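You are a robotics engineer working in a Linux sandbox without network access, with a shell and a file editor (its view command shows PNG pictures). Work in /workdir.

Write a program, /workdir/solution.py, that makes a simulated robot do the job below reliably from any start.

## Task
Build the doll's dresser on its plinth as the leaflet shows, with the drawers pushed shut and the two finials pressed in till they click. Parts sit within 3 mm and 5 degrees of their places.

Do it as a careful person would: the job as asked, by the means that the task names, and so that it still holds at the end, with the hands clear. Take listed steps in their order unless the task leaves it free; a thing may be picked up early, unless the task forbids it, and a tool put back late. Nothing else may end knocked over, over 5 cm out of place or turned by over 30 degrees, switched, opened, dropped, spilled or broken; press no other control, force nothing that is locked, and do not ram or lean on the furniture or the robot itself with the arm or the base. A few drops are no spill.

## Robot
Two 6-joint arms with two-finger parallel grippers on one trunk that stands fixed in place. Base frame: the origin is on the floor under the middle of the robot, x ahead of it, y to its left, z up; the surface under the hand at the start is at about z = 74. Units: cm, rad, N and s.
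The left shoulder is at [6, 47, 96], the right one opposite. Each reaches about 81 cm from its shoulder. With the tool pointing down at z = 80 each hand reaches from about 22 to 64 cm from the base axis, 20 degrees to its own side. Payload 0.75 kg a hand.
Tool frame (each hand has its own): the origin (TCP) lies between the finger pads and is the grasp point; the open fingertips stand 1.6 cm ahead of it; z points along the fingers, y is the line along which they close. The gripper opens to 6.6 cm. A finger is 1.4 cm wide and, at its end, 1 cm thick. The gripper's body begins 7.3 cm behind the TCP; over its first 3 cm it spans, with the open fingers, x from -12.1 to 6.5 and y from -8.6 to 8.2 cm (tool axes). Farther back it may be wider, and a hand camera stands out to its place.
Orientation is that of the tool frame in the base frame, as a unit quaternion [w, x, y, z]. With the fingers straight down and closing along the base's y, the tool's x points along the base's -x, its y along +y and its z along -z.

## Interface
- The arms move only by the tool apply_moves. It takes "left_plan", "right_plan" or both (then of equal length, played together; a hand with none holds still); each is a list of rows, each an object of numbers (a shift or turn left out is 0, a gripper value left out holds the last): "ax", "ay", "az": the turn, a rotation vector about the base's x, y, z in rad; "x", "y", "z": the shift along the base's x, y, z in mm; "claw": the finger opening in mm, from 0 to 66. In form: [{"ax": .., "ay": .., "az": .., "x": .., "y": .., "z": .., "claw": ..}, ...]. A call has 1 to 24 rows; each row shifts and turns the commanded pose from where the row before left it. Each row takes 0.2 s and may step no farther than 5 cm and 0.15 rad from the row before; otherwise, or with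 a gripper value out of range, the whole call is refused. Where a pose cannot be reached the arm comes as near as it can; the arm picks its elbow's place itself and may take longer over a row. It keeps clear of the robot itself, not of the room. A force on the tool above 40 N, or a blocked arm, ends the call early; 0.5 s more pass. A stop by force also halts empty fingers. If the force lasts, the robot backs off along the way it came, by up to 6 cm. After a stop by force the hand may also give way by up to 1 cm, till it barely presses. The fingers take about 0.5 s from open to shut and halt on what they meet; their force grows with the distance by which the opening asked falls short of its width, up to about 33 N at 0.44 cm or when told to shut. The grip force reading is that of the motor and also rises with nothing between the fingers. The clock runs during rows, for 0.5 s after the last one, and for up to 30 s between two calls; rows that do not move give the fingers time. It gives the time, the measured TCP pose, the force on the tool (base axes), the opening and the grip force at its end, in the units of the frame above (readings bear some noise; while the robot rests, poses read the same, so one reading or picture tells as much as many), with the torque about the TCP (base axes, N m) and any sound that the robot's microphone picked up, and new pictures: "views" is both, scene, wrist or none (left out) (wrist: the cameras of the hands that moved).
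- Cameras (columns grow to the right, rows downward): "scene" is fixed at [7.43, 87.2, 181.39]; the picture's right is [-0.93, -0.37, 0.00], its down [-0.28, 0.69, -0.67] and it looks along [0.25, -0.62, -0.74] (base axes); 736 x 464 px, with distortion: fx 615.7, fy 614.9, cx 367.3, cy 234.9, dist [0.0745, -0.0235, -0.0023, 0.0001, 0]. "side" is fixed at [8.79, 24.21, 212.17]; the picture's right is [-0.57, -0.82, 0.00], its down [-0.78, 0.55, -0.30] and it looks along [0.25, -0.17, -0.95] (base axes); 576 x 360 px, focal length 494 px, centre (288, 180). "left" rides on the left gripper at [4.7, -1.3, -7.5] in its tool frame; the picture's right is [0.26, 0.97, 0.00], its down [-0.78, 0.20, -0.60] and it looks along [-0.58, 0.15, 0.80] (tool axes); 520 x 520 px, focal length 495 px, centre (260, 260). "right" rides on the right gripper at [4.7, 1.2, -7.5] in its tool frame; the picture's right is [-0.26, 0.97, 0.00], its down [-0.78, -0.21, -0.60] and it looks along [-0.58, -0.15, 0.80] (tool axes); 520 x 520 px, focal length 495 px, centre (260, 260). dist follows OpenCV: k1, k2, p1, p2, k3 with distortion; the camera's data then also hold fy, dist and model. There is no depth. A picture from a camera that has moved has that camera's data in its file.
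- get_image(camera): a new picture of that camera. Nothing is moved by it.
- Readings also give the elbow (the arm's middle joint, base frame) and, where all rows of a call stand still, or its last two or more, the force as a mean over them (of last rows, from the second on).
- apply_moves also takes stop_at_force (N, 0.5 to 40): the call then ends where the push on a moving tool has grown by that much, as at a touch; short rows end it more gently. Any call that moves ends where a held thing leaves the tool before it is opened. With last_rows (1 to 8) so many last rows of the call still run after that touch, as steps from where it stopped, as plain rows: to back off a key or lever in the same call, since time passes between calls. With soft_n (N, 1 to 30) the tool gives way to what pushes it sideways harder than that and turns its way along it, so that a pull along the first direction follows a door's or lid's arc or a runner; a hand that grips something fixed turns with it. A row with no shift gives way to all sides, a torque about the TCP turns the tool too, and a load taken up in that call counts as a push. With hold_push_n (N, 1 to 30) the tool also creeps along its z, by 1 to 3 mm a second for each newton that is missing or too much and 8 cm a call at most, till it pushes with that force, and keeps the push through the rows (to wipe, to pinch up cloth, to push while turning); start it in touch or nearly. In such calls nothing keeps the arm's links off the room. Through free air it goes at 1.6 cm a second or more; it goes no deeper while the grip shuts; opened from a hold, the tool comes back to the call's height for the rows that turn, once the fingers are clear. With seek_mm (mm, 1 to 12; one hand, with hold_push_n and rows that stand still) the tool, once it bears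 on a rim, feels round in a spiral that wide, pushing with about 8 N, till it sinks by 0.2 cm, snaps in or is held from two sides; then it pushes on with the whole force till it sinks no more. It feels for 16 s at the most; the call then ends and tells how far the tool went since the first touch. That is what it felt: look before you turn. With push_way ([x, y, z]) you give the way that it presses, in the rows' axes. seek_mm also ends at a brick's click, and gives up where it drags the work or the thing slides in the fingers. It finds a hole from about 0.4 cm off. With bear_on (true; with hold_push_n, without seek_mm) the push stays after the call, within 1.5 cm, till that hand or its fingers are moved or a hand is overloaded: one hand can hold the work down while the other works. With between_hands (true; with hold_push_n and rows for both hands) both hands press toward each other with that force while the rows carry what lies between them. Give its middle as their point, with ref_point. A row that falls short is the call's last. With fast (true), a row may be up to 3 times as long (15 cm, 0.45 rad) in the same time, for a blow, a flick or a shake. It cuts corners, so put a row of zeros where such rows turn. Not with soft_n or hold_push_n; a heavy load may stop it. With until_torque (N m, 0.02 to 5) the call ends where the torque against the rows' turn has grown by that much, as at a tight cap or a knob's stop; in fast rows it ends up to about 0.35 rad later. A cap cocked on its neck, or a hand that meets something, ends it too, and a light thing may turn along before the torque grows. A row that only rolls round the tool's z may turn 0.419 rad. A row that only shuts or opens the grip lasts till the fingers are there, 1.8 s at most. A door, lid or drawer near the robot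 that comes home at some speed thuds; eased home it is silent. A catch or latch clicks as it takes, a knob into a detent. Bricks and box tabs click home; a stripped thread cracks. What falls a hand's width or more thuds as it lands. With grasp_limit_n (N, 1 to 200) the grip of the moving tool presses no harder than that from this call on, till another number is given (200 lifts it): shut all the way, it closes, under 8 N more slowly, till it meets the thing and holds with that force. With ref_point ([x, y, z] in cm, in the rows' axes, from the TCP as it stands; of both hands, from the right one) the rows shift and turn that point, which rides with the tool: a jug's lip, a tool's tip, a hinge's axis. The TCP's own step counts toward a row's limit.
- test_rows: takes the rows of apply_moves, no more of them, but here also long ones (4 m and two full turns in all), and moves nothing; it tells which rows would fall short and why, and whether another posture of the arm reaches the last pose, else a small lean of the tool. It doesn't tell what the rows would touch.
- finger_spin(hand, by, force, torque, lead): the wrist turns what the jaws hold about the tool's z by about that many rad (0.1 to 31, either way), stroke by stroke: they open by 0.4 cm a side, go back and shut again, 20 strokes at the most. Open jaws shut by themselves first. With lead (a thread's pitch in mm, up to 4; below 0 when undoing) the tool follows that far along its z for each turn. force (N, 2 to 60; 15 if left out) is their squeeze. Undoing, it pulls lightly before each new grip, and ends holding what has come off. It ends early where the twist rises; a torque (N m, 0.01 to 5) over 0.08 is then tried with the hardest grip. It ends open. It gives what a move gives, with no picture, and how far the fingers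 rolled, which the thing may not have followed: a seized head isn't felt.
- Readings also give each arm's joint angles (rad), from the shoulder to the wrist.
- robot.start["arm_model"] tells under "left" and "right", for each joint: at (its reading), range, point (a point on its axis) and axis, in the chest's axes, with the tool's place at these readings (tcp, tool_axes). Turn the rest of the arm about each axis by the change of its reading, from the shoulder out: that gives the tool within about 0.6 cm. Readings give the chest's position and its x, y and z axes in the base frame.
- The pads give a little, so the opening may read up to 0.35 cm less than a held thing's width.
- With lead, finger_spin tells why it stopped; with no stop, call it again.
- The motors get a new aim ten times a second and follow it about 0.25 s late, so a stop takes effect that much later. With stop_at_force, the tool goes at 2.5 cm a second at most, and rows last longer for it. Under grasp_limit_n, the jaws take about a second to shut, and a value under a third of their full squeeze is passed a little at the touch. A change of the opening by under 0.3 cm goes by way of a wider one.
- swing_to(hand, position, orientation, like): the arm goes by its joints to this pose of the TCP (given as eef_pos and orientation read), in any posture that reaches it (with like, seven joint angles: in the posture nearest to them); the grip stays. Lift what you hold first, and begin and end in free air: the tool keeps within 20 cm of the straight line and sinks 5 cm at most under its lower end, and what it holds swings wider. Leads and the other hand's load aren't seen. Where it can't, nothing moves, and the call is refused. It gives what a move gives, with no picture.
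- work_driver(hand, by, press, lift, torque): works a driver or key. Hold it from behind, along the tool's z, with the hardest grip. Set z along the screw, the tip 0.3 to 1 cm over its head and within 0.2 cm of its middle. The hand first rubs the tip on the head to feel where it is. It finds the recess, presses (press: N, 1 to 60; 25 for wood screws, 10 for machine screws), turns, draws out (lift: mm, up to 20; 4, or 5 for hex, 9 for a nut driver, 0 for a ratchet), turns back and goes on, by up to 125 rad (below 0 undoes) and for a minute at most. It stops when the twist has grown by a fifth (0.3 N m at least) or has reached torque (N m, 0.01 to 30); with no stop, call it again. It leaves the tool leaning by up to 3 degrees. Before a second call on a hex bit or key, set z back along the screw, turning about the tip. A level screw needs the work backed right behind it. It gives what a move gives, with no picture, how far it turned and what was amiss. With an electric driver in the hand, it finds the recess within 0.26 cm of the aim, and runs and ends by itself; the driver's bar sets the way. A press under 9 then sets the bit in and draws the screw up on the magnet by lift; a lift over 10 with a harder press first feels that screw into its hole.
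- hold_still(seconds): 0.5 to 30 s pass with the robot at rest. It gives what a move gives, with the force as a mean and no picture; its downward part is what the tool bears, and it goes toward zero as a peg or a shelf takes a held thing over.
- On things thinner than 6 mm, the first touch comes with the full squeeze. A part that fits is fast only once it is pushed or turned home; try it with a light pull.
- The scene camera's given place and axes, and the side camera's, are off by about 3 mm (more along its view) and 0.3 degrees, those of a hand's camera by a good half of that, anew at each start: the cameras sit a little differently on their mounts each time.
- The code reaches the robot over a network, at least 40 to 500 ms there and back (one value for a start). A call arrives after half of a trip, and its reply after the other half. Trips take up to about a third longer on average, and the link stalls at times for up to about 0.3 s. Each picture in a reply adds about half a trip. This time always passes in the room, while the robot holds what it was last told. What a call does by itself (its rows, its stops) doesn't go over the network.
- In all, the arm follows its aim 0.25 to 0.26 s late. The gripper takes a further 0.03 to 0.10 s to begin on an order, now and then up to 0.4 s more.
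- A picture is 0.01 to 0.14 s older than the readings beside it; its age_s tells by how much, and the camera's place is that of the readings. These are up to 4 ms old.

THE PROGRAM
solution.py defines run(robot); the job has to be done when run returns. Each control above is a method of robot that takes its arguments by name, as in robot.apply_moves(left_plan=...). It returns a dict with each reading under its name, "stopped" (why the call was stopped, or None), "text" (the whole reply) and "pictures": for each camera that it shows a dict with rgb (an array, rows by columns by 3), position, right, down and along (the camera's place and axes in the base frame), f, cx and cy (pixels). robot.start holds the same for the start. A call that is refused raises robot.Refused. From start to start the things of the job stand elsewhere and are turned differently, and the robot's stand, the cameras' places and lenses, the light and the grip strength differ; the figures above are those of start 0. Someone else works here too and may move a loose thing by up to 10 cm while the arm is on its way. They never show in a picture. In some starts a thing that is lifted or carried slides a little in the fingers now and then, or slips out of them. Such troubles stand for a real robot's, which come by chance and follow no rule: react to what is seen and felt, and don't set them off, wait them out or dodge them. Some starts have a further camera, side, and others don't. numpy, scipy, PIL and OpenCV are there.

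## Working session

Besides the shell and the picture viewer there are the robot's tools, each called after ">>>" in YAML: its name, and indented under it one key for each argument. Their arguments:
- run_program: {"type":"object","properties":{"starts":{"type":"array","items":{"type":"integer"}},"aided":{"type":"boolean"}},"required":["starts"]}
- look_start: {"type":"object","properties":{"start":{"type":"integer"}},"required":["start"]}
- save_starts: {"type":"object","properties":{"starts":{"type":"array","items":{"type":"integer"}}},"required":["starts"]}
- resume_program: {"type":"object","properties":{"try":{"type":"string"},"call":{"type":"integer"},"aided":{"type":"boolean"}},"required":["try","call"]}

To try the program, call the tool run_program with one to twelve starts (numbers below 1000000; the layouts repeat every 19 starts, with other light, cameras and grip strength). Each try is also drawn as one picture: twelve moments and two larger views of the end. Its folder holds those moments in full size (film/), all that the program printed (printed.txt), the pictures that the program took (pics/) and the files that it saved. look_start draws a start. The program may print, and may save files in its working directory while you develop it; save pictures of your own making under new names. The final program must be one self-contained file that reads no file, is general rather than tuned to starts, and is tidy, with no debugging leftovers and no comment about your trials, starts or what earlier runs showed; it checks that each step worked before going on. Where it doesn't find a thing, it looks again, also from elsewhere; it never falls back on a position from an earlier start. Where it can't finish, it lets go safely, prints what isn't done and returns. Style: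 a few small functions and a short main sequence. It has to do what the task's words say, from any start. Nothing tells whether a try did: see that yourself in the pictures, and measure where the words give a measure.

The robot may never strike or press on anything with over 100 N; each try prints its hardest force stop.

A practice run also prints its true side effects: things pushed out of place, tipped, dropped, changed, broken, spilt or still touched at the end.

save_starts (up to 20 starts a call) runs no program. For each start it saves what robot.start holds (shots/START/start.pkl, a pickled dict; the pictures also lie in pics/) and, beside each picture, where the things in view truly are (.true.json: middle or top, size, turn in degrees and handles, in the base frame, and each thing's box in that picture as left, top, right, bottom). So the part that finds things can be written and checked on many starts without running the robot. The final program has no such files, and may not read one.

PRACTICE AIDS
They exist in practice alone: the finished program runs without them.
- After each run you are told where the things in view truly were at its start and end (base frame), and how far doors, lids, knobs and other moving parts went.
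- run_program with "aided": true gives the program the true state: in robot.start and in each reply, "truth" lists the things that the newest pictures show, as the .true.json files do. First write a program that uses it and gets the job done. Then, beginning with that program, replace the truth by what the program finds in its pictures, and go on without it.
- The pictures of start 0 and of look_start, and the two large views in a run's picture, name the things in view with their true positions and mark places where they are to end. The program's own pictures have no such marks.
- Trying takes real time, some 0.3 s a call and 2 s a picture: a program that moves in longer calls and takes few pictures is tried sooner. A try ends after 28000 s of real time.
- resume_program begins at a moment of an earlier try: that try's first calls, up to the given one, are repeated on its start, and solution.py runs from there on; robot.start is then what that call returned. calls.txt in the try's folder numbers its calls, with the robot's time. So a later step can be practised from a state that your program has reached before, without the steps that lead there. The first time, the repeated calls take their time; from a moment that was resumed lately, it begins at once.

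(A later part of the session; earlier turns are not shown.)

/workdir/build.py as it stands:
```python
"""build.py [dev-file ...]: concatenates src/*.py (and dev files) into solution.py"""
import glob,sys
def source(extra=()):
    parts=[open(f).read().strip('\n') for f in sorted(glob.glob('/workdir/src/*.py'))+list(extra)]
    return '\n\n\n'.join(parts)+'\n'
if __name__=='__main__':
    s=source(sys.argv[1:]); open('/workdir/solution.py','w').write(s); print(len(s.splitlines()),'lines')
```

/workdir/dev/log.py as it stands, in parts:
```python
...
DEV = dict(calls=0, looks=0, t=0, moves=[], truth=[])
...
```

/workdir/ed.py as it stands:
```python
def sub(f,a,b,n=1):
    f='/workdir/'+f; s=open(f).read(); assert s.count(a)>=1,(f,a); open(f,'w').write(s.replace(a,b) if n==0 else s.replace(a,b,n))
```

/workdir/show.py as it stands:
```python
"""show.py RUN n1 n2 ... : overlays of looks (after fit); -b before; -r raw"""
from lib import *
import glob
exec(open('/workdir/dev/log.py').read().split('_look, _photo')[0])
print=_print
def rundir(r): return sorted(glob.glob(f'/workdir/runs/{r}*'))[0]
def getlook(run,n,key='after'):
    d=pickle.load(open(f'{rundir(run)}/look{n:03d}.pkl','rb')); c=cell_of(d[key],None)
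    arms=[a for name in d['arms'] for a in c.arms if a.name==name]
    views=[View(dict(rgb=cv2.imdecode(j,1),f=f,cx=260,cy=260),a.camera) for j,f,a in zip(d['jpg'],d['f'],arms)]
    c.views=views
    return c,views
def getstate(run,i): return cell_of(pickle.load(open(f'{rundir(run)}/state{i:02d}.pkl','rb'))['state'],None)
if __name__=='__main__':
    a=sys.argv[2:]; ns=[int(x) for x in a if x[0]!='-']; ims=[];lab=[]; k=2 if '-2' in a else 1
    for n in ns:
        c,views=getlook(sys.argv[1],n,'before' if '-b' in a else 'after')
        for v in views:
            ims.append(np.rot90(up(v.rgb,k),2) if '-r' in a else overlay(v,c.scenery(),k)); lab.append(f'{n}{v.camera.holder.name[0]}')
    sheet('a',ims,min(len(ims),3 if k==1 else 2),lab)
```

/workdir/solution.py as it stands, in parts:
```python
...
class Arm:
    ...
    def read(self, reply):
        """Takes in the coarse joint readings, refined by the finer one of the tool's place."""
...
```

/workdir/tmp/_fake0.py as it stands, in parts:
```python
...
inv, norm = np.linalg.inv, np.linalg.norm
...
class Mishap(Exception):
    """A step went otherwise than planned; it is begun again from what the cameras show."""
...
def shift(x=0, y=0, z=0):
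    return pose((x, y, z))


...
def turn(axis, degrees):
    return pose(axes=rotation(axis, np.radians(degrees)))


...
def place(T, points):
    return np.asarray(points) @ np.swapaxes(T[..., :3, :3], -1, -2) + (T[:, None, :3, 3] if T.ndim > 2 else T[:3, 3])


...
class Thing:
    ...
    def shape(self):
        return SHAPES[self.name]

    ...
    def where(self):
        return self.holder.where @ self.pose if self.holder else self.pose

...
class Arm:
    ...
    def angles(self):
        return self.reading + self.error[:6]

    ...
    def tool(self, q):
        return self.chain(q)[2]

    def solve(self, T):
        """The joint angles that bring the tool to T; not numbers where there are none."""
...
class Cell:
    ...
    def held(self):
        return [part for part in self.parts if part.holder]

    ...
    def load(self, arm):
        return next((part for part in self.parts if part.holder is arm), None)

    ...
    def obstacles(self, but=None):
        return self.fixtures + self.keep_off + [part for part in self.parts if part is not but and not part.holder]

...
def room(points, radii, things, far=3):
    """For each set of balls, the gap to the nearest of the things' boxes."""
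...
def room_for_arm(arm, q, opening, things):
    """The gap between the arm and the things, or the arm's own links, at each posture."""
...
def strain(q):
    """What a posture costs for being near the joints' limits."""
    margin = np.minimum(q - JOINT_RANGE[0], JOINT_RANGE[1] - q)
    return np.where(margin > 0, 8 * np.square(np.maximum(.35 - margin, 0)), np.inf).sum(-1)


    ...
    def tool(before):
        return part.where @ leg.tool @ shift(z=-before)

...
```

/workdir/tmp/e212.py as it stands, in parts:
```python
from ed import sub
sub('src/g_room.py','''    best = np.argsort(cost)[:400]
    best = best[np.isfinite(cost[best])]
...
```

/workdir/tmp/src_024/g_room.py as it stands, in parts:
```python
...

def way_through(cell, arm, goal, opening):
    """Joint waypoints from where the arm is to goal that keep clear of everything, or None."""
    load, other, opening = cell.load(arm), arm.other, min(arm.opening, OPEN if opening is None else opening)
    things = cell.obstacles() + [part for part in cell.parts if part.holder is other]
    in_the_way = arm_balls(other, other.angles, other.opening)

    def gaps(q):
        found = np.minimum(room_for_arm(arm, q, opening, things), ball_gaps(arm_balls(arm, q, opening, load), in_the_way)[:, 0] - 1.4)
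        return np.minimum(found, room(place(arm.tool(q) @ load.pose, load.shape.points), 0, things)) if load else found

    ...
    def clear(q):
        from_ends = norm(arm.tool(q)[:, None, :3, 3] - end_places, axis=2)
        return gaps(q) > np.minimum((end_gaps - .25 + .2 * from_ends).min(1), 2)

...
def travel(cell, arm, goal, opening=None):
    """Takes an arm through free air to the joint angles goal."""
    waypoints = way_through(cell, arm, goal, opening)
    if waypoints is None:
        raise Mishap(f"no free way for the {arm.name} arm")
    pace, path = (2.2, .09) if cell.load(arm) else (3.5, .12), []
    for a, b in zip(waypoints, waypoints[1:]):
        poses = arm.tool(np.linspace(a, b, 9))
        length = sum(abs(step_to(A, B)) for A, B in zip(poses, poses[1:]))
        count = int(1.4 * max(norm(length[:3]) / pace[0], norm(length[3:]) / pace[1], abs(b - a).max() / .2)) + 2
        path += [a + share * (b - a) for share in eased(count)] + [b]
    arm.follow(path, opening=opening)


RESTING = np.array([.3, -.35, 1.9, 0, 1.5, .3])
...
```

```bash
cd /workdir && cat > tmp/t107.py <<'EOF'
import sys,time,os,re; sys.path.insert(0,'/workdir')
from show import *
c,views=getlook('fake3_start3',49,'after'); part=c.held[0]; arm=part.holder
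print(arm.angles.round(2),arm.where.round(2),strain(arm.angles))
for t in c.obstacles():
    g=room_for_arm(arm,arm.angles[None],arm.opening,[t])[0]; g2=room(place(part.where,part.shape.points)[None],0,[t])[0]
    if min(g,g2)<2.5: print(t.name,t.where[:3,3].round(1),round(g,2),round(g2,2))
lifts = [shift(-back, 0, up) for back in (0, 4, 10) for up in (0, 3, 7, 13, 20)][1:]
lifts += [turn(Z, way) @ shift(out, 0, up) @ turn(Z, -way) for way in range(0, 360, 60) for out, up in ((2, 4), (4, 10))]
for l in lifts:
    q=arm.solve(l@arm.where)
    if np.isfinite(q).all():
        qs=np.linspace(arm.angles,q,6)
        print(l[:3,3].round(1),strain(q).round(1),room_for_arm(arm,qs,arm.opening,c.obstacles()).round(2),room(place(arm.tool(qs)@part.pose,part.shape.points),0,c.obstacles()).round(2))
    else: print(l[:3,3].round(1),'no')
EOF
python3 tmp/t107.py
```

```text
[ 0.39  0.78  1.2  -0.1   1.2   2.  ] [[ 0.   -1.    0.    0.91]
 [-0.99 -0.    0.1  16.57]
 [-0.1  -0.   -0.99  4.79]
 [ 0.    0.    0.    1.  ]] 0.0
back panel [ 6.8 25.5  8.5] 0.73 3.0
rack side [ 0.8  6.2 13.4] 2.47 3.0
plate shelf [ 0.8  0.  12.1] 1.86 3.0
[0. 0. 3.] 0.0 [0.73 0.73 0.74 0.74 0.73 0.73] [2.7  2.94 3.   3.   3.   3.  ]
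[0. 0. 7.] 0.0 [0.73 0.76 0.77 0.77 1.31 1.8 ] [2.7 3.  3.  3.  3.  3. ]
[ 0.  0. 13.] 0.0 [0.73 0.83 1.13 1.7  2.54 3.  ] [2.7 3.  3.  3.  3.  3. ]
[ 0.  0. 20.] 0.3 [0.73 1.05 1.55 3.   3.   3.  ] [2.7 3.  3.  3.  3.  3. ]
[-4.  0.  0.] 0.0 [0.73 0.76 0.81 0.78 0.98 1.51] [2.7  2.12 1.46 0.82 0.46 0.45]
[-4.  0.  3.] 0.0 [0.73 0.76 0.82 0.78 0.98 1.51] [2.7  2.35 2.21 2.41 2.89 3.  ]
[-4.  0.  7.] 0.0 [0.73 0.78 0.84 0.81 1.53 2.87] [2.7  2.86 3.   3.   3.   3.  ]
[-4.  0. 13.] 0.0 [0.73 0.85 1.25 2.79 3.   3.  ] [2.7 3.  3.  3.  3.  3. ]
[-4.  0. 20.] 0.0 [0.73 0.98 2.66 3.   3.   3.  ] [2.7 3.  3.  3.  3.  3. ]
[-10.   0.   0.] 0.0 [0.73 0.94 1.53 2.7  3.   2.87] [2.7  1.33 0.53 0.53 0.5  0.45]
[-10.   0.   3.] 0.0 [0.73 0.95 1.54 3.   3.   3.  ] [2.7  1.71 1.87 2.48 3.   3.  ]
[-10.   0.   7.] 0.0 [0.73 0.96 1.54 3.   3.   3.  ] [2.7  2.45 3.   3.   3.   3.  ]
[-10.   0.  13.] 0.0 [0.73 1.02 1.98 3.   3.   3.  ] [2.7 3.  3.  3.  3.  3. ]
[-10.   0.  20.] 0.0 [0.73 1.13 2.93 3.   3.   3.  ] [2.7 3.  3.  3.  3.  3. ]
[2. 0. 4.] 0.0 [0.73 0.75 0.78 0.77 0.76 0.76] [2.7  3.   3.   3.   2.8  2.45]
[ 4.  0. 10.] 0.1 [0.73 0.88 0.96 0.99 1.07 1.82] [2.7  3.   2.28 1.48 0.87 0.45]
[1.  1.7 4. ] 0.0 [ 0.73  0.4   0.06 -0.23 -0.35 -0.53] [2.7 3.  3.  3.  3.  3. ]
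[ 2.   3.5 10. ] 0.0 [ 0.73  0.13 -0.54 -0.68 -1.04  0.19] [2.7  3.   3.   2.95 2.64 2.45]
[-1.   1.7  4. ] 0.0 [ 0.73  0.39  0.11 -0.27 -0.65 -0.81] [2.7  2.74 2.97 3.   3.   3.  ]
[-2.   3.5 10. ] 0.0 [ 0.73  0.1  -0.44  0.28  1.76  2.99] [2.7 3.  3.  3.  3.  3. ]
[-2.  0.  4.] 0.0 [0.73 0.78 0.75 0.75 0.77 0.72] [2.7  2.72 2.93 3.   3.   3.  ]
[-4.  0. 10.] 0.0 [0.73 0.81 0.86 1.78 3.   3.  ] [2.7 3.  3.  3.  3.  3. ]
[-1.  -1.7  4. ] 0.0 [0.73 1.09 1.46 1.4  1.06 0.73] [2.7 3.  3.  3.  3.  3. ]
[-2.  -3.5 10. ] 0.0 [0.73 1.5  0.96 0.27 0.86 2.63] [2.7 3.  3.  3.  3.  3. ]
[ 1.  -1.7  4. ] 0.0 [0.73 1.09 1.42 1.52 1.32 1.09] [2.7 3.  3.  3.  3.  3. ]
[ 2.  -3.5 10. ] 0.0 [0.73 1.29 1.42 1.31 2.26 3.  ] [2.7  3.   3.   2.75 2.52 2.46]
```

```bash
cd /workdir && cat > tmp/e214.py <<'EOF'
from ed import sub
f='src/g_room.py'
sub(f,'''def way_through(cell, arm, goal, opening):
    """Joint waypoints from where the arm is to goal that keep clear of everything, or None."""''',
'''def way_through(cell, arm, goal, opening, narrows=0):
    """Joint waypoints from where the arm is to goal that keep clear of everything, or None.
    The gap that the way has at an end must widen from narrows cm off that end on."""''')
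sub(f,'''        from_ends = norm(arm.tool(q)[:, None, :3, 3] - end_places, axis=2)
''','''        from_ends = np.maximum(norm(arm.tool(q)[:, None, :3, 3] - end_places, axis=2) - narrows, 0)
''')
sub(f,'''    """Takes an arm through free air to the joint angles goal."""
    waypoints = way_through(cell, arm, goal, opening)
    if waypoints is None:
        raise Mishap(f"no free way for the {arm.name} arm")
    pace, path = (2.2, .09) if cell.load(arm) else (3.5, .12), []
''','''    """Takes an arm through free air to the joint angles goal; after setbacks also slowly by a narrow way."""
    for narrows in sorted({0, 5 * cell.setbacks}):
        if (waypoints := way_through(cell, arm, goal, opening, narrows)) is not None:
            break
    else:
        raise Mishap(f"no free way for the {arm.name} arm")
    pace, path = (1, .04) if narrows else (2.2, .09) if cell.load(arm) else (3.5, .12), []
''')
EOF
PYTHONPATH=. python3 tmp/e214.py && python3 build.py dev/log.py && cat > tmp/t108.py <<'EOF'
import sys,time,os,re; sys.path.insert(0,'/workdir')
from show import *
c,views=getlook('fake3_start3',49,'after'); part=c.held[0]; arm=part.holder
for n in (0,5,10):
    t=time.time(); w=way_through(c,arm,RESTING,None,n); print(n,None if w is None else arm.tool(w)[:,:3,3].round(1).tolist(),time.time()-t)
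EOF
python3 tmp/t108.py; grep -n "SKIP plate" -A200 runs/fake3_start3/log.txt | grep -v " move " | tail -n 40 | cut -c1-200
```

```text
2339 lines
0 [[0.9, 16.6, 4.8], [-10.0, 17.8, 15.6], [-22.0, 26.5, 30.4]] 0.1985325813293457
5 [[0.9, 16.6, 4.8], [-22.0, 26.5, 30.4]] 0.04263663291931152
10 [[0.9, 16.6, 4.8], [-22.0, 26.5, 30.4]] 0.042490243911743164
320-[336 713s]  look56 l -0.0 -0.5 +0.2|-0.0 +0.0 +0.0 all 443/454
321-[336 713s]      cornice 213/213 at [-11.02 -18.19   1.3 ] [ 0. -0.  0.] changed -0.3 +0.0 +0.0|+0.1 -0.1 +0.0
325-[340 723s] fit_in cornice to [ 0.8  0.  17.9]
326-[341 728s]    MISHAP in travel no free way for the left arm
327-[343 734s] DROP cornice [ 0.04 -0.19  4.34]
328-[345 737s]    MISHAP in travel the left arm stopped: injected drop
329-[345 737s]    MISHAP in fit_in the left arm stopped: injected drop
330-[345 737s] PRINT Trying again: the left arm stopped: injected drop.
331-[345 737s] recover 
332-[349 746s] view_closely [-11.  -18.4   3.4] 0
333-[353 755s]  look57 l +0.0 +0.4 -0.0|+0.1 +0.0 -0.1 r +0.0 -0.3 -0.2|+0.0 +0.1 -0.0 all 933/978
334-[353 755s]      search ['cornice'] -> ['cornice [-10.94 -18.39   0.5 ] [   1.    0. -180.]'] clues []
335-[353 755s] take cornice at [-10.94 -18.39   0.5 ] right w3.7 at [ 0.  -1.5  0.3] z[ 0. -0. -1.] cam[ 0.  1. -0.]
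336-[356 764s]  look58 r +0.1 +0.4 -0.5|+0.1 -0.1 -0.1 all 532/538
337-[356 764s]      cornice 238/238 at [-10.93 -18.38   0.5 ] [ -0.3  -0.1 180. ] changed +0.0 +0.1 +0.0|+0.0 +0.2 -0.0
341-[360 774s] hand_over 
342-[363 783s]  look59 r -0.4 -0.3 +0.4|+0.0 +0.0 +0.1 all 326/327
343-[363 783s]      cornice 228/228 at [ -9.07 -20.09   7.66] [33.7  0.  72.4] changed -0.1 +0.0 +0.4|-0.1 -0.2 -0.0
344-[363 783s] take cornice at [ -9.07 -20.09   7.66] left w3.7 at [0.  4.7 0. ] z[ 0.   -0.98 -0.21] cam[ 0.  -0.2  1. ]
345-[368 797s]  look60 l -0.0 +0.3 -0.6|-0.1 +0.0 -0.0 r +0.0 -0.0 -0.0|+0.0 -0.0 -0.0 all 729/733
346-[368 797s]      cornice 435/435 at [ -9.07 -20.09   7.66] [33.8 -0.  72.4] changed -0.0 +0.0 +0.0|-0.0 +0.0 +0.0
351-[374 809s] fit_in cornice to [ 0.8  0.  17.9]
352-[375 813s]    MISHAP in travel no free way for the left arm
353-[385 853s]  look61 l +0.0 -0.3 +0.6|-0.1 -0.2 +0.1 r +0.4 +0.1 +0.1|-0.0 +0.1 -0.0 all 1241/1287
354-[385 853s]      cornice 352/353 at [ 0.81 -0.02 23.87] [-0.  -0.4  0.1] changed -0.1 -0.0 -0.0|+0.1 -0.1 +0.2
356-[388 855s]  look62 l -0.1 +0.1 +0.1|-0.0 -0.0 -0.0 r +0.1 +0.0 +0.0|-0.0 +0.0 +0.0 all 1392/1444
357-[388 855s]      cornice 482/483 togo 2.11 off -0.1 +0.1 +21.1|-0.0 -0.1 -0.0 changed -0.0 +0.0 +0.0|-0.0 +0.0 +0.0
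358-[388 855s] pass_gate 0.9
361-[392 859s]  look63 l +0.1 +0.0 -0.0|-0.0 -0.0 +0.0 r -0.0 -0.0 -0.0|+0.0 +0.0 +0.0 all 1305/1388
362-[392 859s]      cornice 476/497 togo 0.41 off +0.1 +0.1 +4.0|-0.0 +0.1 +0.0 changed +0.0 +0.0 -0.0|-0.0 -0.0 -0.1
364-[393 861s] let_go 
367-[396 866s] seat 
368-[398 866s]  look64 l -0.1 -0.1 +0.1|+0.0 -0.1 -0.1 r +0.0 +0.1 -0.2|-0.0 -0.0 +0.0 all 1388/1465
369-[398 866s]      cornice 483/504 togo 0.00 off -0.0 +0.1 -0.1|-0.0 -0.1 +0.0 changed -0.0 +0.1 +0.1|+0.0 -0.1 +0.0
370-[398 866s] inspect 
371-[398 866s] view_closely [0. 0. 9.] 0
372-[403 875s]  look65 l +0.3 -0.1 +0.0|-0.0 +0.1 +0.1 r -0.2 +0.2 +0.0|-0.1 +0.0 -0.1 all 1925/2063
373-[403 875s]      cornice 391/418 togo -0.00 off +0.0 +0.0 -0.2|+0.0 +0.0 +0.2 changed +0.0 -0.1 -0.1|+0.0 +0.1 +0.1
374-[403 875s] PRINT end
375-[403 875s] real 364 cpu 361
```

```bash
cd /workdir && cat dev/few.py && cat > dev/cap.py <<'EOF'
_advance4 = advance


def advance(cell):
    if DEV['t'] > 2800: raise SystemError('time cap')
    return _advance4(cell)
EOF
rm -rf tmp/src_024 && cp -r src tmp/src_024 && python3 build.py dev/log.py dev/cap.py && python3 -c "import ast;ast.parse(open('solution.py').read())"
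```

```text
ATTEMPTS = 4
_advance2 = advance


def advance(cell):
    if DEV['t'] > 2300: raise SystemError('time cap')
    return _advance2(cell)
2347 lines
```

>>> run_program:
  starts: [95,96,97,98,99,100,102,103,104,110,111,113]
  aided: true

```text
start 95: the program ran to its end; ended at 1572 s after 650 calls; force stops 0; side effects: none; picture: runs/024_start95/film.png
truly, at the start (base frame, cm): cupboard side middle [37.7, 20.0, 81.1], turned -90.0 degrees; cupboard side middle [37.7, 24.7, 81.1], turned -90.0 degrees; cupboard side middle [37.7, 29.4, 81.1], turned -90.0 degrees; drawer shelf middle [50.5, -10.7, 77.6], turned -90.0 degrees; dresser worktop middle [59.2, -10.7, 77.8], turned -90.0 degrees; back panel middle [60.8, 33.0, 85.0], turned -90.0 degrees; red doll drawer middle [44.5, 11.7, 78.0], turned -108.0 degrees; red doll drawer middle [46.3, 29.0, 78.0], turned -63.0 degrees; blue doll drawer middle [45.5, -23.3, 78.0], turned -90.0 degrees; blue doll drawer middle [36.5, -23.3, 78.0], turned -90.0 degrees; rack side middle [37.4, 34.5, 81.6], turned -90.0 degrees; rack side middle [37.4, 39.0, 81.6], turned -90.0 degrees; plate shelf middle [36.5, -10.7, 77.6], turned -90.0 degrees; plate shelf middle [54.9, 29.0, 77.6], turned -90.0 degrees; cornice middle [43.0, -10.7, 77.8], turned -90.0 degrees; finial middle [54.5, -23.3, 78.3], turned -90.0 degrees
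truly, at the end (base frame, cm): cupboard side middle [53.7, 1.3, 81.4], turned -90.0 degrees; cupboard side middle [53.7, 7.5, 81.4], turned -90.0 degrees; cupboard side middle [53.7, 13.7, 81.4], turned -90.0 degrees; drawer shelf middle [53.7, 7.5, 81.4], turned -90.0 degrees; dresser worktop middle [54.1, 7.5, 85.4], turned -90.0 degrees; back panel middle [56.3, 7.5, 85.4], turned -90.0 degrees; red doll drawer middle [53.1, 10.6, 79.4], turned -90.0 degrees; red doll drawer middle [53.1, 4.4, 79.4], turned -90.0 degrees; blue doll drawer middle [53.1, 4.4, 83.2], turned -90.0 degrees; blue doll drawer middle [53.1, 10.6, 83.2], turned -90.0 degrees; rack side middle [54.8, 1.3, 89.9], turned -90.0 degrees; rack side middle [54.8, 13.7, 89.9], turned -90.0 degrees; plate shelf middle [54.7, 7.5, 88.6], turned -90.0 degrees; plate shelf middle [54.8, 7.5, 91.4], turned -90.0 degrees; cornice middle [54.9, 7.5, 94.4], turned -90.0 degrees; finial middle [54.9, 11.5, 95.7], turned -110.0 degrees
[650 1571s] real 2270 cpu 276 step 16 | Trying again: the red drawer is not where it was. | The dresser is built.

start 96: the program ran to its end; ended at 1652 s after 680 calls; force stops 0; side effects: none; picture: runs/024_start96/film.png
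truly, at the start (base frame, cm): cupboard side middle [32.7, 20.0, 81.1], turned -90.0 degrees; cupboard side middle [32.7, 24.7, 81.1], turned -90.0 degrees; cupboard side middle [32.7, 29.4, 81.1], turned -90.0 degrees; drawer shelf middle [45.5, -10.7, 77.6], turned -90.0 degrees; dresser worktop middle [54.2, -10.7, 77.8], turned -90.0 degrees; back panel middle [55.8, 33.0, 85.0], turned -90.0 degrees; red doll drawer middle [38.9, 13.7, 78.0], turned 41.0 degrees; red doll drawer middle [43.4, 28.6, 78.0], turned 104.0 degrees; blue doll drawer middle [38.4, 2.2, 78.0], turned 56.0 degrees; blue doll drawer middle [31.5, -23.3, 78.0], turned -90.0 degrees; rack side middle [32.4, 34.5, 81.6], turned -90.0 degrees; rack side middle [32.4, 39.0, 81.6], turned -90.0 degrees; plate shelf middle [31.5, -10.7, 77.6], turned -90.0 degrees; plate shelf middle [49.9, 29.0, 77.6], turned -90.0 degrees; cornice middle [38.0, -10.7, 77.8], turned -90.0 degrees; finial middle [49.5, -23.3, 78.3], turned -90.0 degrees
truly, at the end (base frame, cm): cupboard side middle [48.7, 1.3, 81.4], turned -90.0 degrees; cupboard side middle [48.7, 7.5, 81.4], turned -90.0 degrees; cupboard side middle [48.7, 13.7, 81.4], turned -90.0 degrees; drawer shelf middle [48.7, 7.5, 81.4], turned -90.0 degrees; dresser worktop middle [49.1, 7.5, 85.4], turned -90.0 degrees; back panel middle [51.3, 7.5, 85.4], turned -90.0 degrees; red doll drawer middle [48.1, 10.6, 79.4], turned -90.0 degrees; red doll drawer middle [48.1, 4.4, 79.4], turned -90.0 degrees; blue doll drawer middle [48.0, 4.4, 83.2], turned -89.0 degrees; blue doll drawer middle [48.1, 10.6, 83.2], turned -90.0 degrees; rack side middle [49.8, 1.3, 89.9], turned -90.0 degrees; rack side middle [49.8, 13.7, 89.9], turned -90.0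 degrees; plate shelf middle [49.8, 7.5, 88.6], turned -90.0 degrees; plate shelf middle [49.7, 7.5, 91.4], turned -90.0 degrees; cornice middle [50.0, 7.5, 94.4], turned -90.0 degrees; finial middle [49.9, 11.5, 95.7], turned -31.0 degrees
[680 1652s] real 2437 cpu 327 step 16 | Trying again: the red drawer is not where it was. | Trying again: the left arm does not get its fingers round the plate shelf. | The dresser is built.

start 97: the program ran to its end; ended at 1614 s after 691 calls; force stops 0; side effects: none; picture: runs/024_start97/film.png
truly, at the start (base frame, cm): cupboard side middle [32.7, 15.0, 81.1], turned -90.0 degrees; cupboard side middle [32.7, 19.7, 81.1], turned -90.0 degrees; cupboard side middle [32.7, 24.4, 81.1], turned -90.0 degrees; drawer shelf middle [45.5, -15.7, 77.6], turned -90.0 degrees; dresser worktop middle [54.2, -15.7, 77.8], turned -90.0 degrees; back panel middle [55.8, 28.0, 85.0], turned -90.0 degrees; red doll drawer middle [37.1, 7.7, 78.0], turned 8.0 degrees; red doll drawer middle [39.8, 31.4, 78.0], turned 120.0 degrees; blue doll drawer middle [43.9, -27.6, 78.0], turned -105.0 degrees; blue doll drawer middle [30.6, -27.6, 78.0], turned 75.0 degrees; rack side middle [32.4, 29.5, 81.6], turned -90.0 degrees; rack side middle [32.4, 34.0, 81.6], turned -90.0 degrees; plate shelf middle [31.5, -15.7, 77.6], turned -90.0 degrees; plate shelf middle [49.9, 24.0, 77.6], turned -90.0 degrees; cornice middle [38.0, -15.7, 77.8], turned -90.0 degrees; finial middle [49.5, -28.3, 78.3], turned -90.0 degrees
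truly, at the end (base frame, cm): cupboard side middle [48.7, -3.7, 81.4], turned -90.0 degrees; cupboard side middle [48.7, 2.5, 81.4], turned -90.0 degrees; cupboard side middle [48.7, 8.7, 81.4], turned -90.0 degrees; drawer shelf middle [48.7, 2.5, 81.4], turned -90.0 degrees; dresser worktop middle [49.1, 2.5, 85.4], turned -90.0 degrees; back panel middle [51.3, 2.5, 85.4], turned -90.0 degrees; red doll drawer middle [48.1, 5.6, 79.4], turned -90.0 degrees; red doll drawer middle [48.1, -0.6, 79.4], turned -90.0 degrees; blue doll drawer middle [48.1, 5.6, 83.2], turned -90.0 degrees; blue doll drawer middle [48.1, -0.6, 83.2], turned -90.0 degrees; rack side middle [49.8, -3.7, 89.9], turned -90.0 degrees; rack side middle [49.8, 8.7, 89.9], turned -90.0 degrees; plate shelf middle [49.7, 2.5, 88.6], turned -90.0 degrees; plate shelf middle [49.7, 2.5, 91.4], turned -90.0 degrees; cornice middle [49.9, 2.5, 94.4], turned -90.0 degrees; finial middle [49.9, 6.5, 95.7], turned -110.0 degrees
[691 1614s] real 2386 cpu 291 step 16 | Trying again: no free way for the right arm. | Trying again: the rack side does not go in. | The dresser is built.

start 98: the program ran to its end; ended at 1905 s after 724 calls; force stops 0; side effects: none; picture: runs/024_start98/film.png
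truly, at the start (base frame, cm): cupboard side middle [37.7, 25.0, 81.1], turned -90.0 degrees; cupboard side middle [37.7, 29.7, 81.1], turned -90.0 degrees; cupboard side middle [37.7, 34.4, 81.1], turned -90.0 degrees; drawer shelf middle [50.5, -5.7, 77.6], turned -90.0 degrees; dresser worktop middle [59.2, -5.7, 77.8], turned -90.0 degrees; back panel middle [60.8, 38.0, 85.0], turned -90.0 degrees; red doll drawer middle [38.2, 8.0, 78.0], turned -173.0 degrees; red doll drawer middle [47.5, 41.3, 78.0], turned -117.0 degrees; blue doll drawer middle [45.5, -18.3, 78.0], turned -90.0 degrees; blue doll drawer middle [36.5, -18.3, 78.0], turned -90.0 degrees; rack side middle [37.4, 39.5, 81.6], turned -90.0 degrees; rack side middle [37.4, 44.0, 81.6], turned -90.0 degrees; plate shelf middle [36.5, -5.7, 77.6], turned -90.0 degrees; plate shelf middle [54.9, 34.0, 77.6], turned -90.0 degrees; cornice middle [43.0, -5.7, 77.8], turned -90.0 degrees; finial middle [54.5, -18.3, 78.3], turned -90.0 degrees
truly, at the end (base frame, cm): cupboard side middle [53.2, 6.0, 81.4], turned -91.0 degrees; cupboard side middle [53.3, 12.2, 81.4], turned -91.0 degrees; cupboard side middle [53.4, 18.4, 81.4], turned -91.0 degrees; drawer shelf middle [53.3, 12.2, 81.4], turned -91.0 degrees; dresser worktop middle [53.6, 12.2, 85.4], turned -91.0 degrees; back panel middle [55.8, 12.2, 85.4], turned -91.0 degrees; red doll drawer middle [52.6, 9.1, 79.4], turned -91.0 degrees; red doll drawer middle [52.7, 15.3, 79.4], turned -91.0 degrees; blue doll drawer middle [52.6, 9.1, 83.2], turned -91.0 degrees; blue doll drawer middle [52.7, 15.4, 83.2], turned -91.0 degrees; rack side middle [54.2, 6.0, 89.9], turned -90.0 degrees; rack side middle [54.4, 18.4, 89.9], turned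 -90.0 degrees; plate shelf middle [54.3, 12.2, 88.6], turned -91.0 degrees; plate shelf middle [54.3, 12.2, 91.4], turned -91.0 degrees; cornice middle [54.5, 12.2, 94.4], turned -91.0 degrees; finial middle [54.5, 16.2, 95.7], turned -99.0 degrees
[724 1905s] real 2772 cpu 450 step 16 | Trying again: the blue drawer has shifted in the fingers. | The dresser is built.

start 99: the program ran to its end; ended at 1759 s after 652 calls; force stops 0; side effects: none; picture: runs/024_start99/film.png
truly, at the start (base frame, cm): cupboard side middle [32.7, 30.0, 81.1], turned -90.0 degrees; cupboard side middle [32.7, 34.7, 81.1], turned -90.0 degrees; cupboard side middle [32.7, 39.4, 81.1], turned -90.0 degrees; drawer shelf middle [45.5, -0.7, 77.6], turned -90.0 degrees; dresser worktop middle [54.2, -0.7, 77.8], turned -90.0 degrees; back panel middle [55.8, 43.0, 85.0], turned -90.0 degrees; red doll drawer middle [32.1, 20.6, 78.0], turned 40.0 degrees; red doll drawer middle [39.6, 35.6, 78.0], turned 0.0 degrees; blue doll drawer middle [40.5, -13.3, 78.0], turned -90.0 degrees; blue doll drawer middle [31.5, -13.3, 78.0], turned -90.0 degrees; rack side middle [32.4, 44.5, 81.6], turned -90.0 degrees; rack side middle [32.4, 49.0, 81.6], turned -90.0 degrees; plate shelf middle [31.5, -0.7, 77.6], turned -90.0 degrees; plate shelf middle [49.9, 39.0, 77.6], turned -90.0 degrees; cornice middle [38.0, -0.7, 77.8], turned -90.0 degrees; finial middle [49.5, -13.3, 78.3], turned -90.0 degrees
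truly, at the end (base frame, cm): cupboard side middle [48.7, 17.5, 81.4], turned -90.0 degrees; cupboard side middle [48.7, 23.7, 81.4], turned -90.0 degrees; cupboard side middle [48.7, 11.3, 81.4], turned -90.0 degrees; drawer shelf middle [48.7, 17.5, 81.4], turned -90.0 degrees; dresser worktop middle [49.1, 17.5, 85.4], turned -90.0 degrees; back panel middle [51.3, 17.5, 85.4], turned -90.0 degrees; red doll drawer middle [48.1, 20.6, 79.4], turned -90.0 degrees; red doll drawer middle [48.1, 14.4, 79.4], turned -90.0 degrees; blue doll drawer middle [48.1, 20.6, 83.2], turned -90.0 degrees; blue doll drawer middle [48.1, 14.4, 83.2], turned -90.0 degrees; rack side middle [49.8, 11.3, 89.9], turned -90.0 degrees; rack side middle [49.8, 23.7, 89.9], turned -90.0 degrees; plate shelf middle [49.7, 17.5, 88.6], turned -90.0 degrees; plate shelf middle [49.8, 17.5, 91.4], turned -90.0 degrees; cornice middle [50.0, 17.5, 94.4], turned -90.0 degrees; finial middle [49.9, 21.5, 95.7], turned -30.0 degrees
[652 1759s] real 2630 cpu 341 step 16 | The dresser is built.

start 100: the program ran to its end; ended at 1538 s after 532 calls; force stops 0; side effects: none; picture: runs/024_start100/film.png
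truly, at the start (base frame, cm): cupboard side middle [32.7, 15.0, 81.1], turned -90.0 degrees; cupboard side middle [32.7, 19.7, 81.1], turned -90.0 degrees; cupboard side middle [32.7, 24.4, 81.1], turned -90.0 degrees; drawer shelf middle [45.5, -15.7, 77.6], turned -90.0 degrees; dresser worktop middle [54.2, -15.7, 77.8], turned -90.0 degrees; back panel middle [55.8, 28.0, 85.0], turned -90.0 degrees; red doll drawer middle [43.2, 30.8, 78.0], turned -70.0 degrees; red doll drawer middle [40.3, 6.3, 78.0], turned -103.0 degrees; blue doll drawer middle [39.4, -2.2, 78.0], turned 120.0 degrees; blue doll drawer middle [30.7, -4.4, 78.0], turned -3.0 degrees; rack side middle [32.4, 29.5, 81.6], turned -90.0 degrees; rack side middle [32.4, 34.0, 81.6], turned -90.0 degrees; plate shelf middle [31.5, -15.7, 77.6], turned -90.0 degrees; plate shelf middle [49.9, 24.0, 77.6], turned -90.0 degrees; cornice middle [38.0, -15.7, 77.8], turned -90.0 degrees; finial middle [49.5, -28.3, 78.3], turned -90.0 degrees
truly, at the end (base frame, cm): cupboard side middle [48.7, 2.5, 81.4], turned -90.0 degrees; cupboard side middle [48.7, -3.7, 81.4], turned -90.0 degrees; cupboard side middle [48.7, 8.7, 81.4], turned -90.0 degrees; drawer shelf middle [48.7, 2.5, 81.4], turned -90.0 degrees; dresser worktop middle [49.0, 2.5, 85.4], turned -90.0 degrees; back panel middle [51.3, 2.5, 85.4], turned -90.0 degrees; red doll drawer middle [48.1, 5.6, 79.4], turned -90.0 degrees; red doll drawer middle [48.1, -0.6, 79.4], turned -90.0 degrees; blue doll drawer middle [48.1, 5.6, 83.2], turned -90.0 degrees; blue doll drawer middle [48.1, -0.6, 83.2], turned -90.0 degrees; rack side middle [49.8, -3.7, 89.9], turned -90.0 degrees; rack side middle [49.8, 8.7, 89.9], turned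 -90.0 degrees; plate shelf middle [33.9, -10.4, 77.2], turned -99.0 degrees; plate shelf middle [49.8, 2.5, 88.6], turned -90.0 degrees; cornice middle [38.1, -15.7, 77.8], turned -90.0 degrees; finial middle [49.5, -28.3, 78.3], turned -90.0 degrees
[532 1538s] real 2809 cpu 748 step 13 |  | Trying again: the plate shelf cannot be brought to its place as it lies. | Trying again: the plate shelf cannot be brought to its place as it lies. | Trying again: the plate shelf cannot be brought to its place as it lies. | Trying again: the plate shelf cannot be brought to its place as it lies. | Trying again: the plate shelf cannot be brought to its place as it lies. | Trying again: the plate shelf cannot be brought to its place as it lies. | Not done: plate shelf, cornice, finial, finial.

start 102: the program ran to its end; ended at 1720 s after 664 calls; force stops 0; side effects: none; picture: runs/024_start102/film.png
truly, at the start (base frame, cm): cupboard side middle [37.7, 15.0, 81.1], turned -90.0 degrees; cupboard side middle [37.7, 19.7, 81.1], turned -90.0 degrees; cupboard side middle [37.7, 24.4, 81.1], turned -90.0 degrees; drawer shelf middle [50.5, -15.7, 77.6], turned -90.0 degrees; dresser worktop middle [59.2, -15.7, 77.8], turned -90.0 degrees; back panel middle [60.8, 28.0, 85.0], turned -90.0 degrees; red doll drawer middle [48.6, 18.9, 78.0], turned 0.0 degrees; red doll drawer middle [48.9, 32.5, 78.0], turned 174.0 degrees; blue doll drawer middle [45.5, -28.3, 78.0], turned -90.0 degrees; blue doll drawer middle [45.6, 4.0, 78.0], turned -92.0 degrees; rack side middle [37.4, 29.5, 81.6], turned -90.0 degrees; rack side middle [37.4, 34.0, 81.6], turned -90.0 degrees; plate shelf middle [36.5, -15.7, 77.6], turned -90.0 degrees; plate shelf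 middle [54.9, 24.0, 77.6], turned -90.0 degrees; cornice middle [43.0, -15.7, 77.8], turned -90.0 degrees; finial middle [54.5, -28.3, 78.3], turned -90.0 degrees
truly, at the end (base frame, cm): cupboard side middle [53.7, -3.8, 81.4], turned -90.0 degrees; cupboard side middle [53.7, 2.5, 81.4], turned -90.0 degrees; cupboard side middle [53.7, 8.7, 81.4], turned -90.0 degrees; drawer shelf middle [53.7, 2.5, 81.4], turned -90.0 degrees; dresser worktop middle [54.1, 2.4, 85.4], turned -90.0 degrees; back panel middle [56.3, 2.4, 85.4], turned -90.0 degrees; red doll drawer middle [53.1, 5.5, 79.4], turned -90.0 degrees; red doll drawer middle [53.1, -0.7, 79.4], turned -90.0 degrees; blue doll drawer middle [53.1, -0.7, 83.2], turned -90.0 degrees; blue doll drawer middle [53.1, 5.5, 83.2], turned -90.0 degrees; rack side middle [54.8, -3.7, 89.9], turned -90.0 degrees; rack side middle [54.8, 8.7, 89.9], turned -90.0 degrees; plate shelf middle [54.7, 2.5, 88.6], turned -90.0 degrees; plate shelf middle [54.6, 2.5, 91.4], turned -91.0 degrees; cornice middle [54.9, 2.4, 94.4], turned -90.0 degrees; finial middle [54.9, 6.4, 95.7], turned -110.0 degrees
[664 1720s] real 2429 cpu 286 step 16 | The dresser is built.

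start 103: the program ran to its end; ended at 1760 s after 717 calls; force stops 0; side effects: none; picture: runs/024_start103/film.png
truly, at the start (base frame, cm): cupboard side middle [37.7, 20.0, 81.1], turned -90.0 degrees; cupboard side middle [37.7, 24.7, 81.1], turned -90.0 degrees; cupboard side middle [37.7, 29.4, 81.1], turned -90.0 degrees; drawer shelf middle [50.5, -10.7, 77.6], turned -90.0 degrees; dresser worktop middle [59.2, -10.7, 77.8], turned -90.0 degrees; back panel middle [60.8, 33.0, 85.0], turned -90.0 degrees; red doll drawer middle [42.1, 4.3, 78.0], turned 28.0 degrees; red doll drawer middle [45.2, 36.8, 78.0], turned 66.0 degrees; blue doll drawer middle [45.5, -23.3, 78.0], turned -90.0 degrees; blue doll drawer middle [36.5, -23.3, 78.0], turned -90.0 degrees; rack side middle [37.4, 34.5, 81.6], turned -90.0 degrees; rack side middle [37.4, 39.0, 81.6], turned -90.0 degrees; plate shelf middle [36.5, -10.7, 77.6], turned -90.0 degrees; plate shelf middle [54.9, 29.0, 77.6], turned -90.0 degrees; cornice middle [43.0, -10.7, 77.8], turned -90.0 degrees; finial middle [54.5, -23.3, 78.3], turned -90.0 degrees
truly, at the end (base frame, cm): cupboard side middle [53.7, 1.3, 81.4], turned -90.0 degrees; cupboard side middle [53.7, 7.5, 81.4], turned -90.0 degrees; cupboard side middle [53.7, 13.7, 81.4], turned -90.0 degrees; drawer shelf middle [53.7, 7.5, 81.4], turned -90.0 degrees; dresser worktop middle [54.1, 7.5, 85.4], turned -90.0 degrees; back panel middle [56.3, 7.5, 85.4], turned -90.0 degrees; red doll drawer middle [53.1, 10.5, 79.4], turned -90.0 degrees; red doll drawer middle [53.1, 4.3, 79.4], turned -90.0 degrees; blue doll drawer middle [53.1, 4.4, 83.2], turned -90.0 degrees; blue doll drawer middle [53.1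, 10.6, 83.2], turned -90.0 degrees; rack side middle [54.8, 1.3, 89.9], turned -90.0 degrees; rack side middle [54.8, 13.7, 89.9], turned -90.0 degrees; plate shelf middle [54.8, 7.5, 88.6], turned -90.0 degrees; plate shelf middle [54.8, 7.5, 91.4], turned -90.0 degrees; cornice middle [54.9, 7.5, 94.4], turned -90.0 degrees; finial middle [54.9, 11.5, 95.7], turned -109.0 degrees
[717 1760s] real 2502 cpu 339 step 16 | Trying again: the right arm stopped: stopped in row 15 (right hand): the held thing left the tool; the commanded pose is now the measured one. | Trying again: no free way for the left arm. | Trying again: the left arm does not get its fingers round the plate shelf. | The dresser is built.

start 104: the program ran to its end; ended at 1544 s after 631 calls; force stops 0; side effects: none; picture: runs/024_start104/film.png
truly, at the start (base frame, cm): cupboard side middle [32.7, 15.0, 81.1], turned -90.0 degrees; cupboard side middle [32.7, 19.7, 81.1], turned -90.0 degrees; cupboard side middle [32.7, 24.4, 81.1], turned -90.0 degrees; drawer shelf middle [45.5, -15.7, 77.6], turned -90.0 degrees; dresser worktop middle [54.2, -15.7, 77.8], turned -90.0 degrees; back panel middle [55.8, 28.0, 85.0], turned -90.0 degrees; red doll drawer middle [33.1, 5.6, 78.0], turned -103.0 degrees; red doll drawer middle [39.7, 32.2, 78.0], turned 175.0 degrees; blue doll drawer middle [43.8, -27.4, 78.0], turned -94.0 degrees; blue doll drawer middle [31.5, -28.3, 78.0], turned -90.0 degrees; rack side middle [32.4, 29.5, 81.6], turned -90.0 degrees; rack side middle [32.4, 34.0, 81.6], turned -90.0 degrees; plate shelf middle [31.5, -15.7, 77.6], turned -90.0 degrees; plate shelf middle [49.9, 24.0, 77.6], turned -90.0 degrees; cornice middle [38.0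, -15.7, 77.8], turned -90.0 degrees; finial middle [49.5, -28.3, 78.3], turned -90.0 degrees
truly, at the end (base frame, cm): cupboard side middle [48.7, -3.7, 81.4], turned -90.0 degrees; cupboard side middle [48.7, 2.5, 81.4], turned -90.0 degrees; cupboard side middle [48.7, 8.7, 81.4], turned -90.0 degrees; drawer shelf middle [48.7, 2.5, 81.4], turned -90.0 degrees; dresser worktop middle [49.1, 2.5, 85.4], turned -90.0 degrees; back panel middle [51.3, 2.5, 85.4], turned -90.0 degrees; red doll drawer middle [48.1, 5.6, 79.4], turned -90.0 degrees; red doll drawer middle [48.1, -0.6, 79.4], turned -90.0 degrees; blue doll drawer middle [48.1, -0.6, 83.2], turned -90.0 degrees; blue doll drawer middle [48.1, 5.6, 83.2], turned -90.0 degrees; rack side middle [49.8, -3.6, 89.9], turned -90.0 degrees; rack side middle [49.8, 8.7, 89.9], turned -90.0 degrees; plate shelf middle [49.8, 2.6, 88.6], turned -90.0 degrees; plate shelf middle [49.8, 2.6, 91.4], turned -89.0 degrees; cornice middle [50.0, 2.5, 94.4], turned -90.0 degrees; finial middle [49.9, 6.5, 95.7], turned -110.0 degrees
[631 1544s] real 2400 cpu 303 step 16 | The dresser is built.

start 110: the program ran to its end; ended at 2583 s after 1008 calls; force stops 0; side effects: none; picture: runs/024_start110/film.png
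truly, at the start (base frame, cm): cupboard side middle [37.7, 25.0, 81.1], turned -90.0 degrees; cupboard side middle [37.7, 29.7, 81.1], turned -90.0 degrees; cupboard side middle [37.7, 34.4, 81.1], turned -90.0 degrees; drawer shelf middle [50.5, -5.7, 77.6], turned -90.0 degrees; dresser worktop middle [59.2, -5.7, 77.8], turned -90.0 degrees; back panel middle [60.8, 38.0, 85.0], turned -90.0 degrees; red doll drawer middle [41.4, 8.6, 78.0], turned -114.0 degrees; red doll drawer middle [42.8, 43.6, 78.0], turned 90.0 degrees; blue doll drawer middle [45.5, -18.3, 78.0], turned -90.0 degrees; blue doll drawer middle [37.5, -18.1, 78.0], turned 25.0 degrees; rack side middle [37.4, 39.5, 81.6], turned -90.0 degrees; rack side middle [37.4, 44.0, 81.6], turned -90.0 degrees; plate shelf middle [36.5, -5.7, 77.6], turned -90.0 degrees; plate shelf middle [54.9, 34.0, 77.6], turned -90.0 degrees; cornice middle [43.0, -5.7, 77.8], turned -90.0 degrees; finial middle [54.5, -18.3, 78.3], turned -90.0 degrees
truly, at the end (base frame, cm): cupboard side middle [53.7, 6.2, 81.4], turned -90.0 degrees; cupboard side middle [53.7, 12.4, 81.4], turned -90.0 degrees; cupboard side middle [53.7, 18.6, 81.4], turned -90.0 degrees; drawer shelf middle [53.7, 12.4, 81.4], turned -90.0 degrees; dresser worktop middle [54.1, 12.4, 85.4], turned -90.0 degrees; back panel middle [56.3, 12.4, 85.4], turned -90.0 degrees; red doll drawer middle [53.1, 15.5, 79.4], turned -90.0 degrees; red doll drawer middle [53.1, 9.3, 79.4], turned -90.0 degrees; blue doll drawer middle [53.1, 9.3, 83.2], turned -90.0 degrees; blue doll drawer middle [53.1, 15.5, 83.2], turned -90.0 degrees; rack side middle [54.8, 6.2, 89.9], turned -90.0 degrees; rack side middle [54.8, 18.6, 89.9], turned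 -90.0 degrees; plate shelf middle [54.8, 12.4, 88.6], turned -90.0 degrees; plate shelf middle [54.8, 12.4, 91.4], turned -90.0 degrees; cornice middle [54.9, 12.4, 94.4], turned -90.0 degrees; finial middle [54.9, 16.4, 95.7], turned -76.0 degrees
[1008 2583s] real 3680 cpu 586 step 16 | Trying again: the left arm does not get its fingers round the drawer shelf. | Trying again: the finial does not go in. | Trying again: the finial does not go in. | Trying again: the finial does not go in. | The dresser is built.

start 111: the program ran to its end; ended at 2030 s after 677 calls; force stops 0; side effects: none; picture: runs/024_start111/film.png
truly, at the start (base frame, cm): cupboard side middle [37.7, 15.0, 81.1], turned -90.0 degrees; cupboard side middle [37.7, 19.7, 81.1], turned -90.0 degrees; cupboard side middle [37.7, 24.4, 81.1], turned -90.0 degrees; drawer shelf middle [50.5, -15.7, 77.6], turned -90.0 degrees; dresser worktop middle [59.2, -15.7, 77.8], turned -90.0 degrees; back panel middle [60.8, 28.0, 85.0], turned -90.0 degrees; red doll drawer middle [38.8, 8.9, 78.0], turned -175.0 degrees; red doll drawer middle [44.2, 32.7, 78.0], turned -87.0 degrees; blue doll drawer middle [45.1, -28.0, 78.0], turned 113.0 degrees; blue doll drawer middle [36.5, -28.3, 78.0], turned -90.0 degrees; rack side middle [37.4, 29.5, 81.6], turned -90.0 degrees; rack side middle [37.4, 34.0, 81.6], turned -90.0 degrees; plate shelf middle [36.5, -15.7, 77.6], turned -90.0 degrees; plate shelf middle [54.9, 24.0, 77.6], turned -90.0 degrees; cornice middle [43.0, -15.7, 77.8], turned -90.0 degrees; finial middle [54.5, -28.3, 78.3], turned -90.0 degrees
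truly, at the end (base frame, cm): cupboard side middle [53.7, -3.7, 81.4], turned -90.0 degrees; cupboard side middle [53.7, 2.5, 81.4], turned -90.0 degrees; cupboard side middle [53.7, 8.7, 81.4], turned -90.0 degrees; drawer shelf middle [53.7, 2.5, 81.4], turned -90.0 degrees; dresser worktop middle [54.0, 2.5, 85.4], turned -90.0 degrees; back panel middle [56.3, 2.5, 85.4], turned -90.0 degrees; red doll drawer middle [53.1, -0.6, 79.4], turned -90.0 degrees; red doll drawer middle [53.1, 5.6, 79.4], turned -90.0 degrees; blue doll drawer middle [53.1, -0.6, 83.2], turned -90.0 degrees; blue doll drawer middle [53.1, 5.6, 83.2], turned -90.0 degrees; rack side middle [54.7, 8.7, 89.9], turned -90.0 degrees; rack side middle [54.8, -3.7, 89.9], turned -90.0 degrees; plate shelf middle [54.7, 2.5, 88.6], turned -90.0 degrees; plate shelf middle [54.7, 2.5, 91.4], turned -90.0 degrees; cornice middle [54.9, 2.5, 94.4], turned -90.0 degrees; finial middle [54.8, 6.5, 95.7], turned -111.0 degrees
[677 2029s] real 2699 cpu 316 step 16 | Trying again: the plate shelf has shifted in the fingers. | The dresser is built.

start 113: the program ran to its end; ended at 1996 s after 715 calls; force stops 0; side effects: none; picture: runs/024_start113/film.png
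truly, at the start (base frame, cm): cupboard side middle [42.7, 20.0, 81.1], turned -90.0 degrees; cupboard side middle [42.7, 24.7, 81.1], turned -90.0 degrees; cupboard side middle [42.7, 29.4, 81.1], turned -90.0 degrees; drawer shelf middle [55.5, -10.7, 77.6], turned -90.0 degrees; dresser worktop middle [64.2, -10.7, 77.8], turned -90.0 degrees; back panel middle [65.8, 33.0, 85.0], turned -90.0 degrees; red doll drawer middle [42.9, 5.7, 78.0], turned -113.0 degrees; red doll drawer middle [50.5, 32.4, 78.0], turned 6.0 degrees; blue doll drawer middle [49.2, -23.6, 78.0], turned 167.0 degrees; blue doll drawer middle [40.5, -24.0, 78.0], turned -171.0 degrees; rack side middle [42.4, 34.5, 81.6], turned -90.0 degrees; rack side middle [42.4, 39.0, 81.6], turned -90.0 degrees; plate shelf middle [41.5, -10.7, 77.6], turned -90.0 degrees; plate shelf middle [59.9, 29.0, 77.6], turned -90.0 degrees; cornice middle [48.0, -10.7, 77.8], turned -90.0 degrees; finial middle [59.5, -23.3, 78.3], turned -90.0 degrees
truly, at the end (base frame, cm): cupboard side middle [58.7, 1.3, 81.4], turned -90.0 degrees; cupboard side middle [58.7, 7.5, 81.4], turned -90.0 degrees; cupboard side middle [58.7, 13.7, 81.4], turned -90.0 degrees; drawer shelf middle [58.7, 7.5, 81.4], turned -90.0 degrees; dresser worktop middle [59.1, 7.4, 85.4], turned -90.0 degrees; back panel middle [61.3, 7.4, 85.4], turned -90.0 degrees; red doll drawer middle [58.1, 10.5, 79.4], turned -90.0 degrees; red doll drawer middle [58.1, 4.3, 79.4], turned -90.0 degrees; blue doll drawer middle [58.1, 4.4, 83.2], turned -90.0 degrees; blue doll drawer middle [58.1, 10.5, 83.2], turned -90.0 degrees; rack side middle [59.8, 1.2, 89.9], turned -90.0 degrees; rack side middle [59.8, 13.6, 89.9], turned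 -90.0 degrees; plate shelf middle [59.8, 7.4, 88.6], turned -90.0 degrees; plate shelf middle [59.8, 7.5, 91.4], turned -90.0 degrees; cornice middle [59.9, 7.5, 94.4], turned -90.0 degrees; finial middle [59.9, 11.5, 95.7], turned -100.0 degrees
[715 1996s] real 2868 cpu 501 step 16 | Trying again: the back panel is not to be seen in the left hand. | The dresser is built.
```

```bash
cd /workdir && cat dl.sh f.sh lg.sh | head -20; grep -n "PRINT\|=== STEP" runs/024_start98/log.txt | cut -c1-140; grep -n "mate plinth" runs/024_start98/log.txt | head -5 | cut -c1-200
```

```text
#!/bin/bash
# dl.sh RUN [width] : digest
grep "DROP\|PRINT Try\|PRINT SKIP\|STEP\|search.*\['.*\[\|examine\|^\[[0-9]* [0-9]*s\] take\|lay_down \[" runs/$1/log.txt | sed 's/PRINT Trying again: /!! /; s/     search/ search/' | cut -c1-${2:-170}
#!/bin/bash
# f.sh RUN fromcall tocall [width] : compact log between calls
awk -v a=$2 -v b=$3 '{n=substr($1,2)+0} n>=a&&n<=b' runs/$1*/log.txt | grep -v "joints allow" | sed -E 's/ +/ /g; s/changed [^t]*//; s/plate shelf/ps/g; s/rack side/rs/g; s/drawer shelf/ds/g; s/cupboard side/cs/g; s/^\[([0-9]+) [0-9]+s\]/\1/; s/true-est/T/; s/ F \[.*open/ o/; s/; the commanded.*//' | cut -c1-${4:-130}
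#!/bin/bash
# lg.sh RUN_START fromstep [lines] [width]
awk -v s="=== STEP $2 " 'index($0,s){f=1} f' runs/$1*/log.txt | grep -v 'joints allow' | head -${3:-60} | cut -c1-${4:-190} | sed -E 's/ +/ /g'
1:[1 0s] === STEP 0 cupboard side
33:[30 95s] === STEP 1 cupboard side
56:[51 135s] === STEP 2 cupboard side
85:[78 183s] === STEP 3 drawer shelf
151:[163 418s] === STEP 4 worktop
191:[205 509s] === STEP 5 back panel
242:[249 589s] === STEP 6 red drawer
277:[291 704s] === STEP 7 red drawer
330:[349 849s] === STEP 8 blue drawer
341:[359 888s] PRINT Trying again: the blue drawer has shifted in the fingers.
387:[406 1011s] === STEP 9 blue drawer
433:[457 1134s] === STEP 10 rack side
469:[485 1202s] === STEP 11 rack side
496:[511 1255s] === STEP 12 plate shelf
552:[569 1394s] === STEP 13 plate shelf
600:[626 1555s] === STEP 14 cornice
628:[654 1631s] === STEP 15 finial
670:[699 1840s] === STEP 16 finial
695:[724 1905s] PRINT The dresser is built.
```

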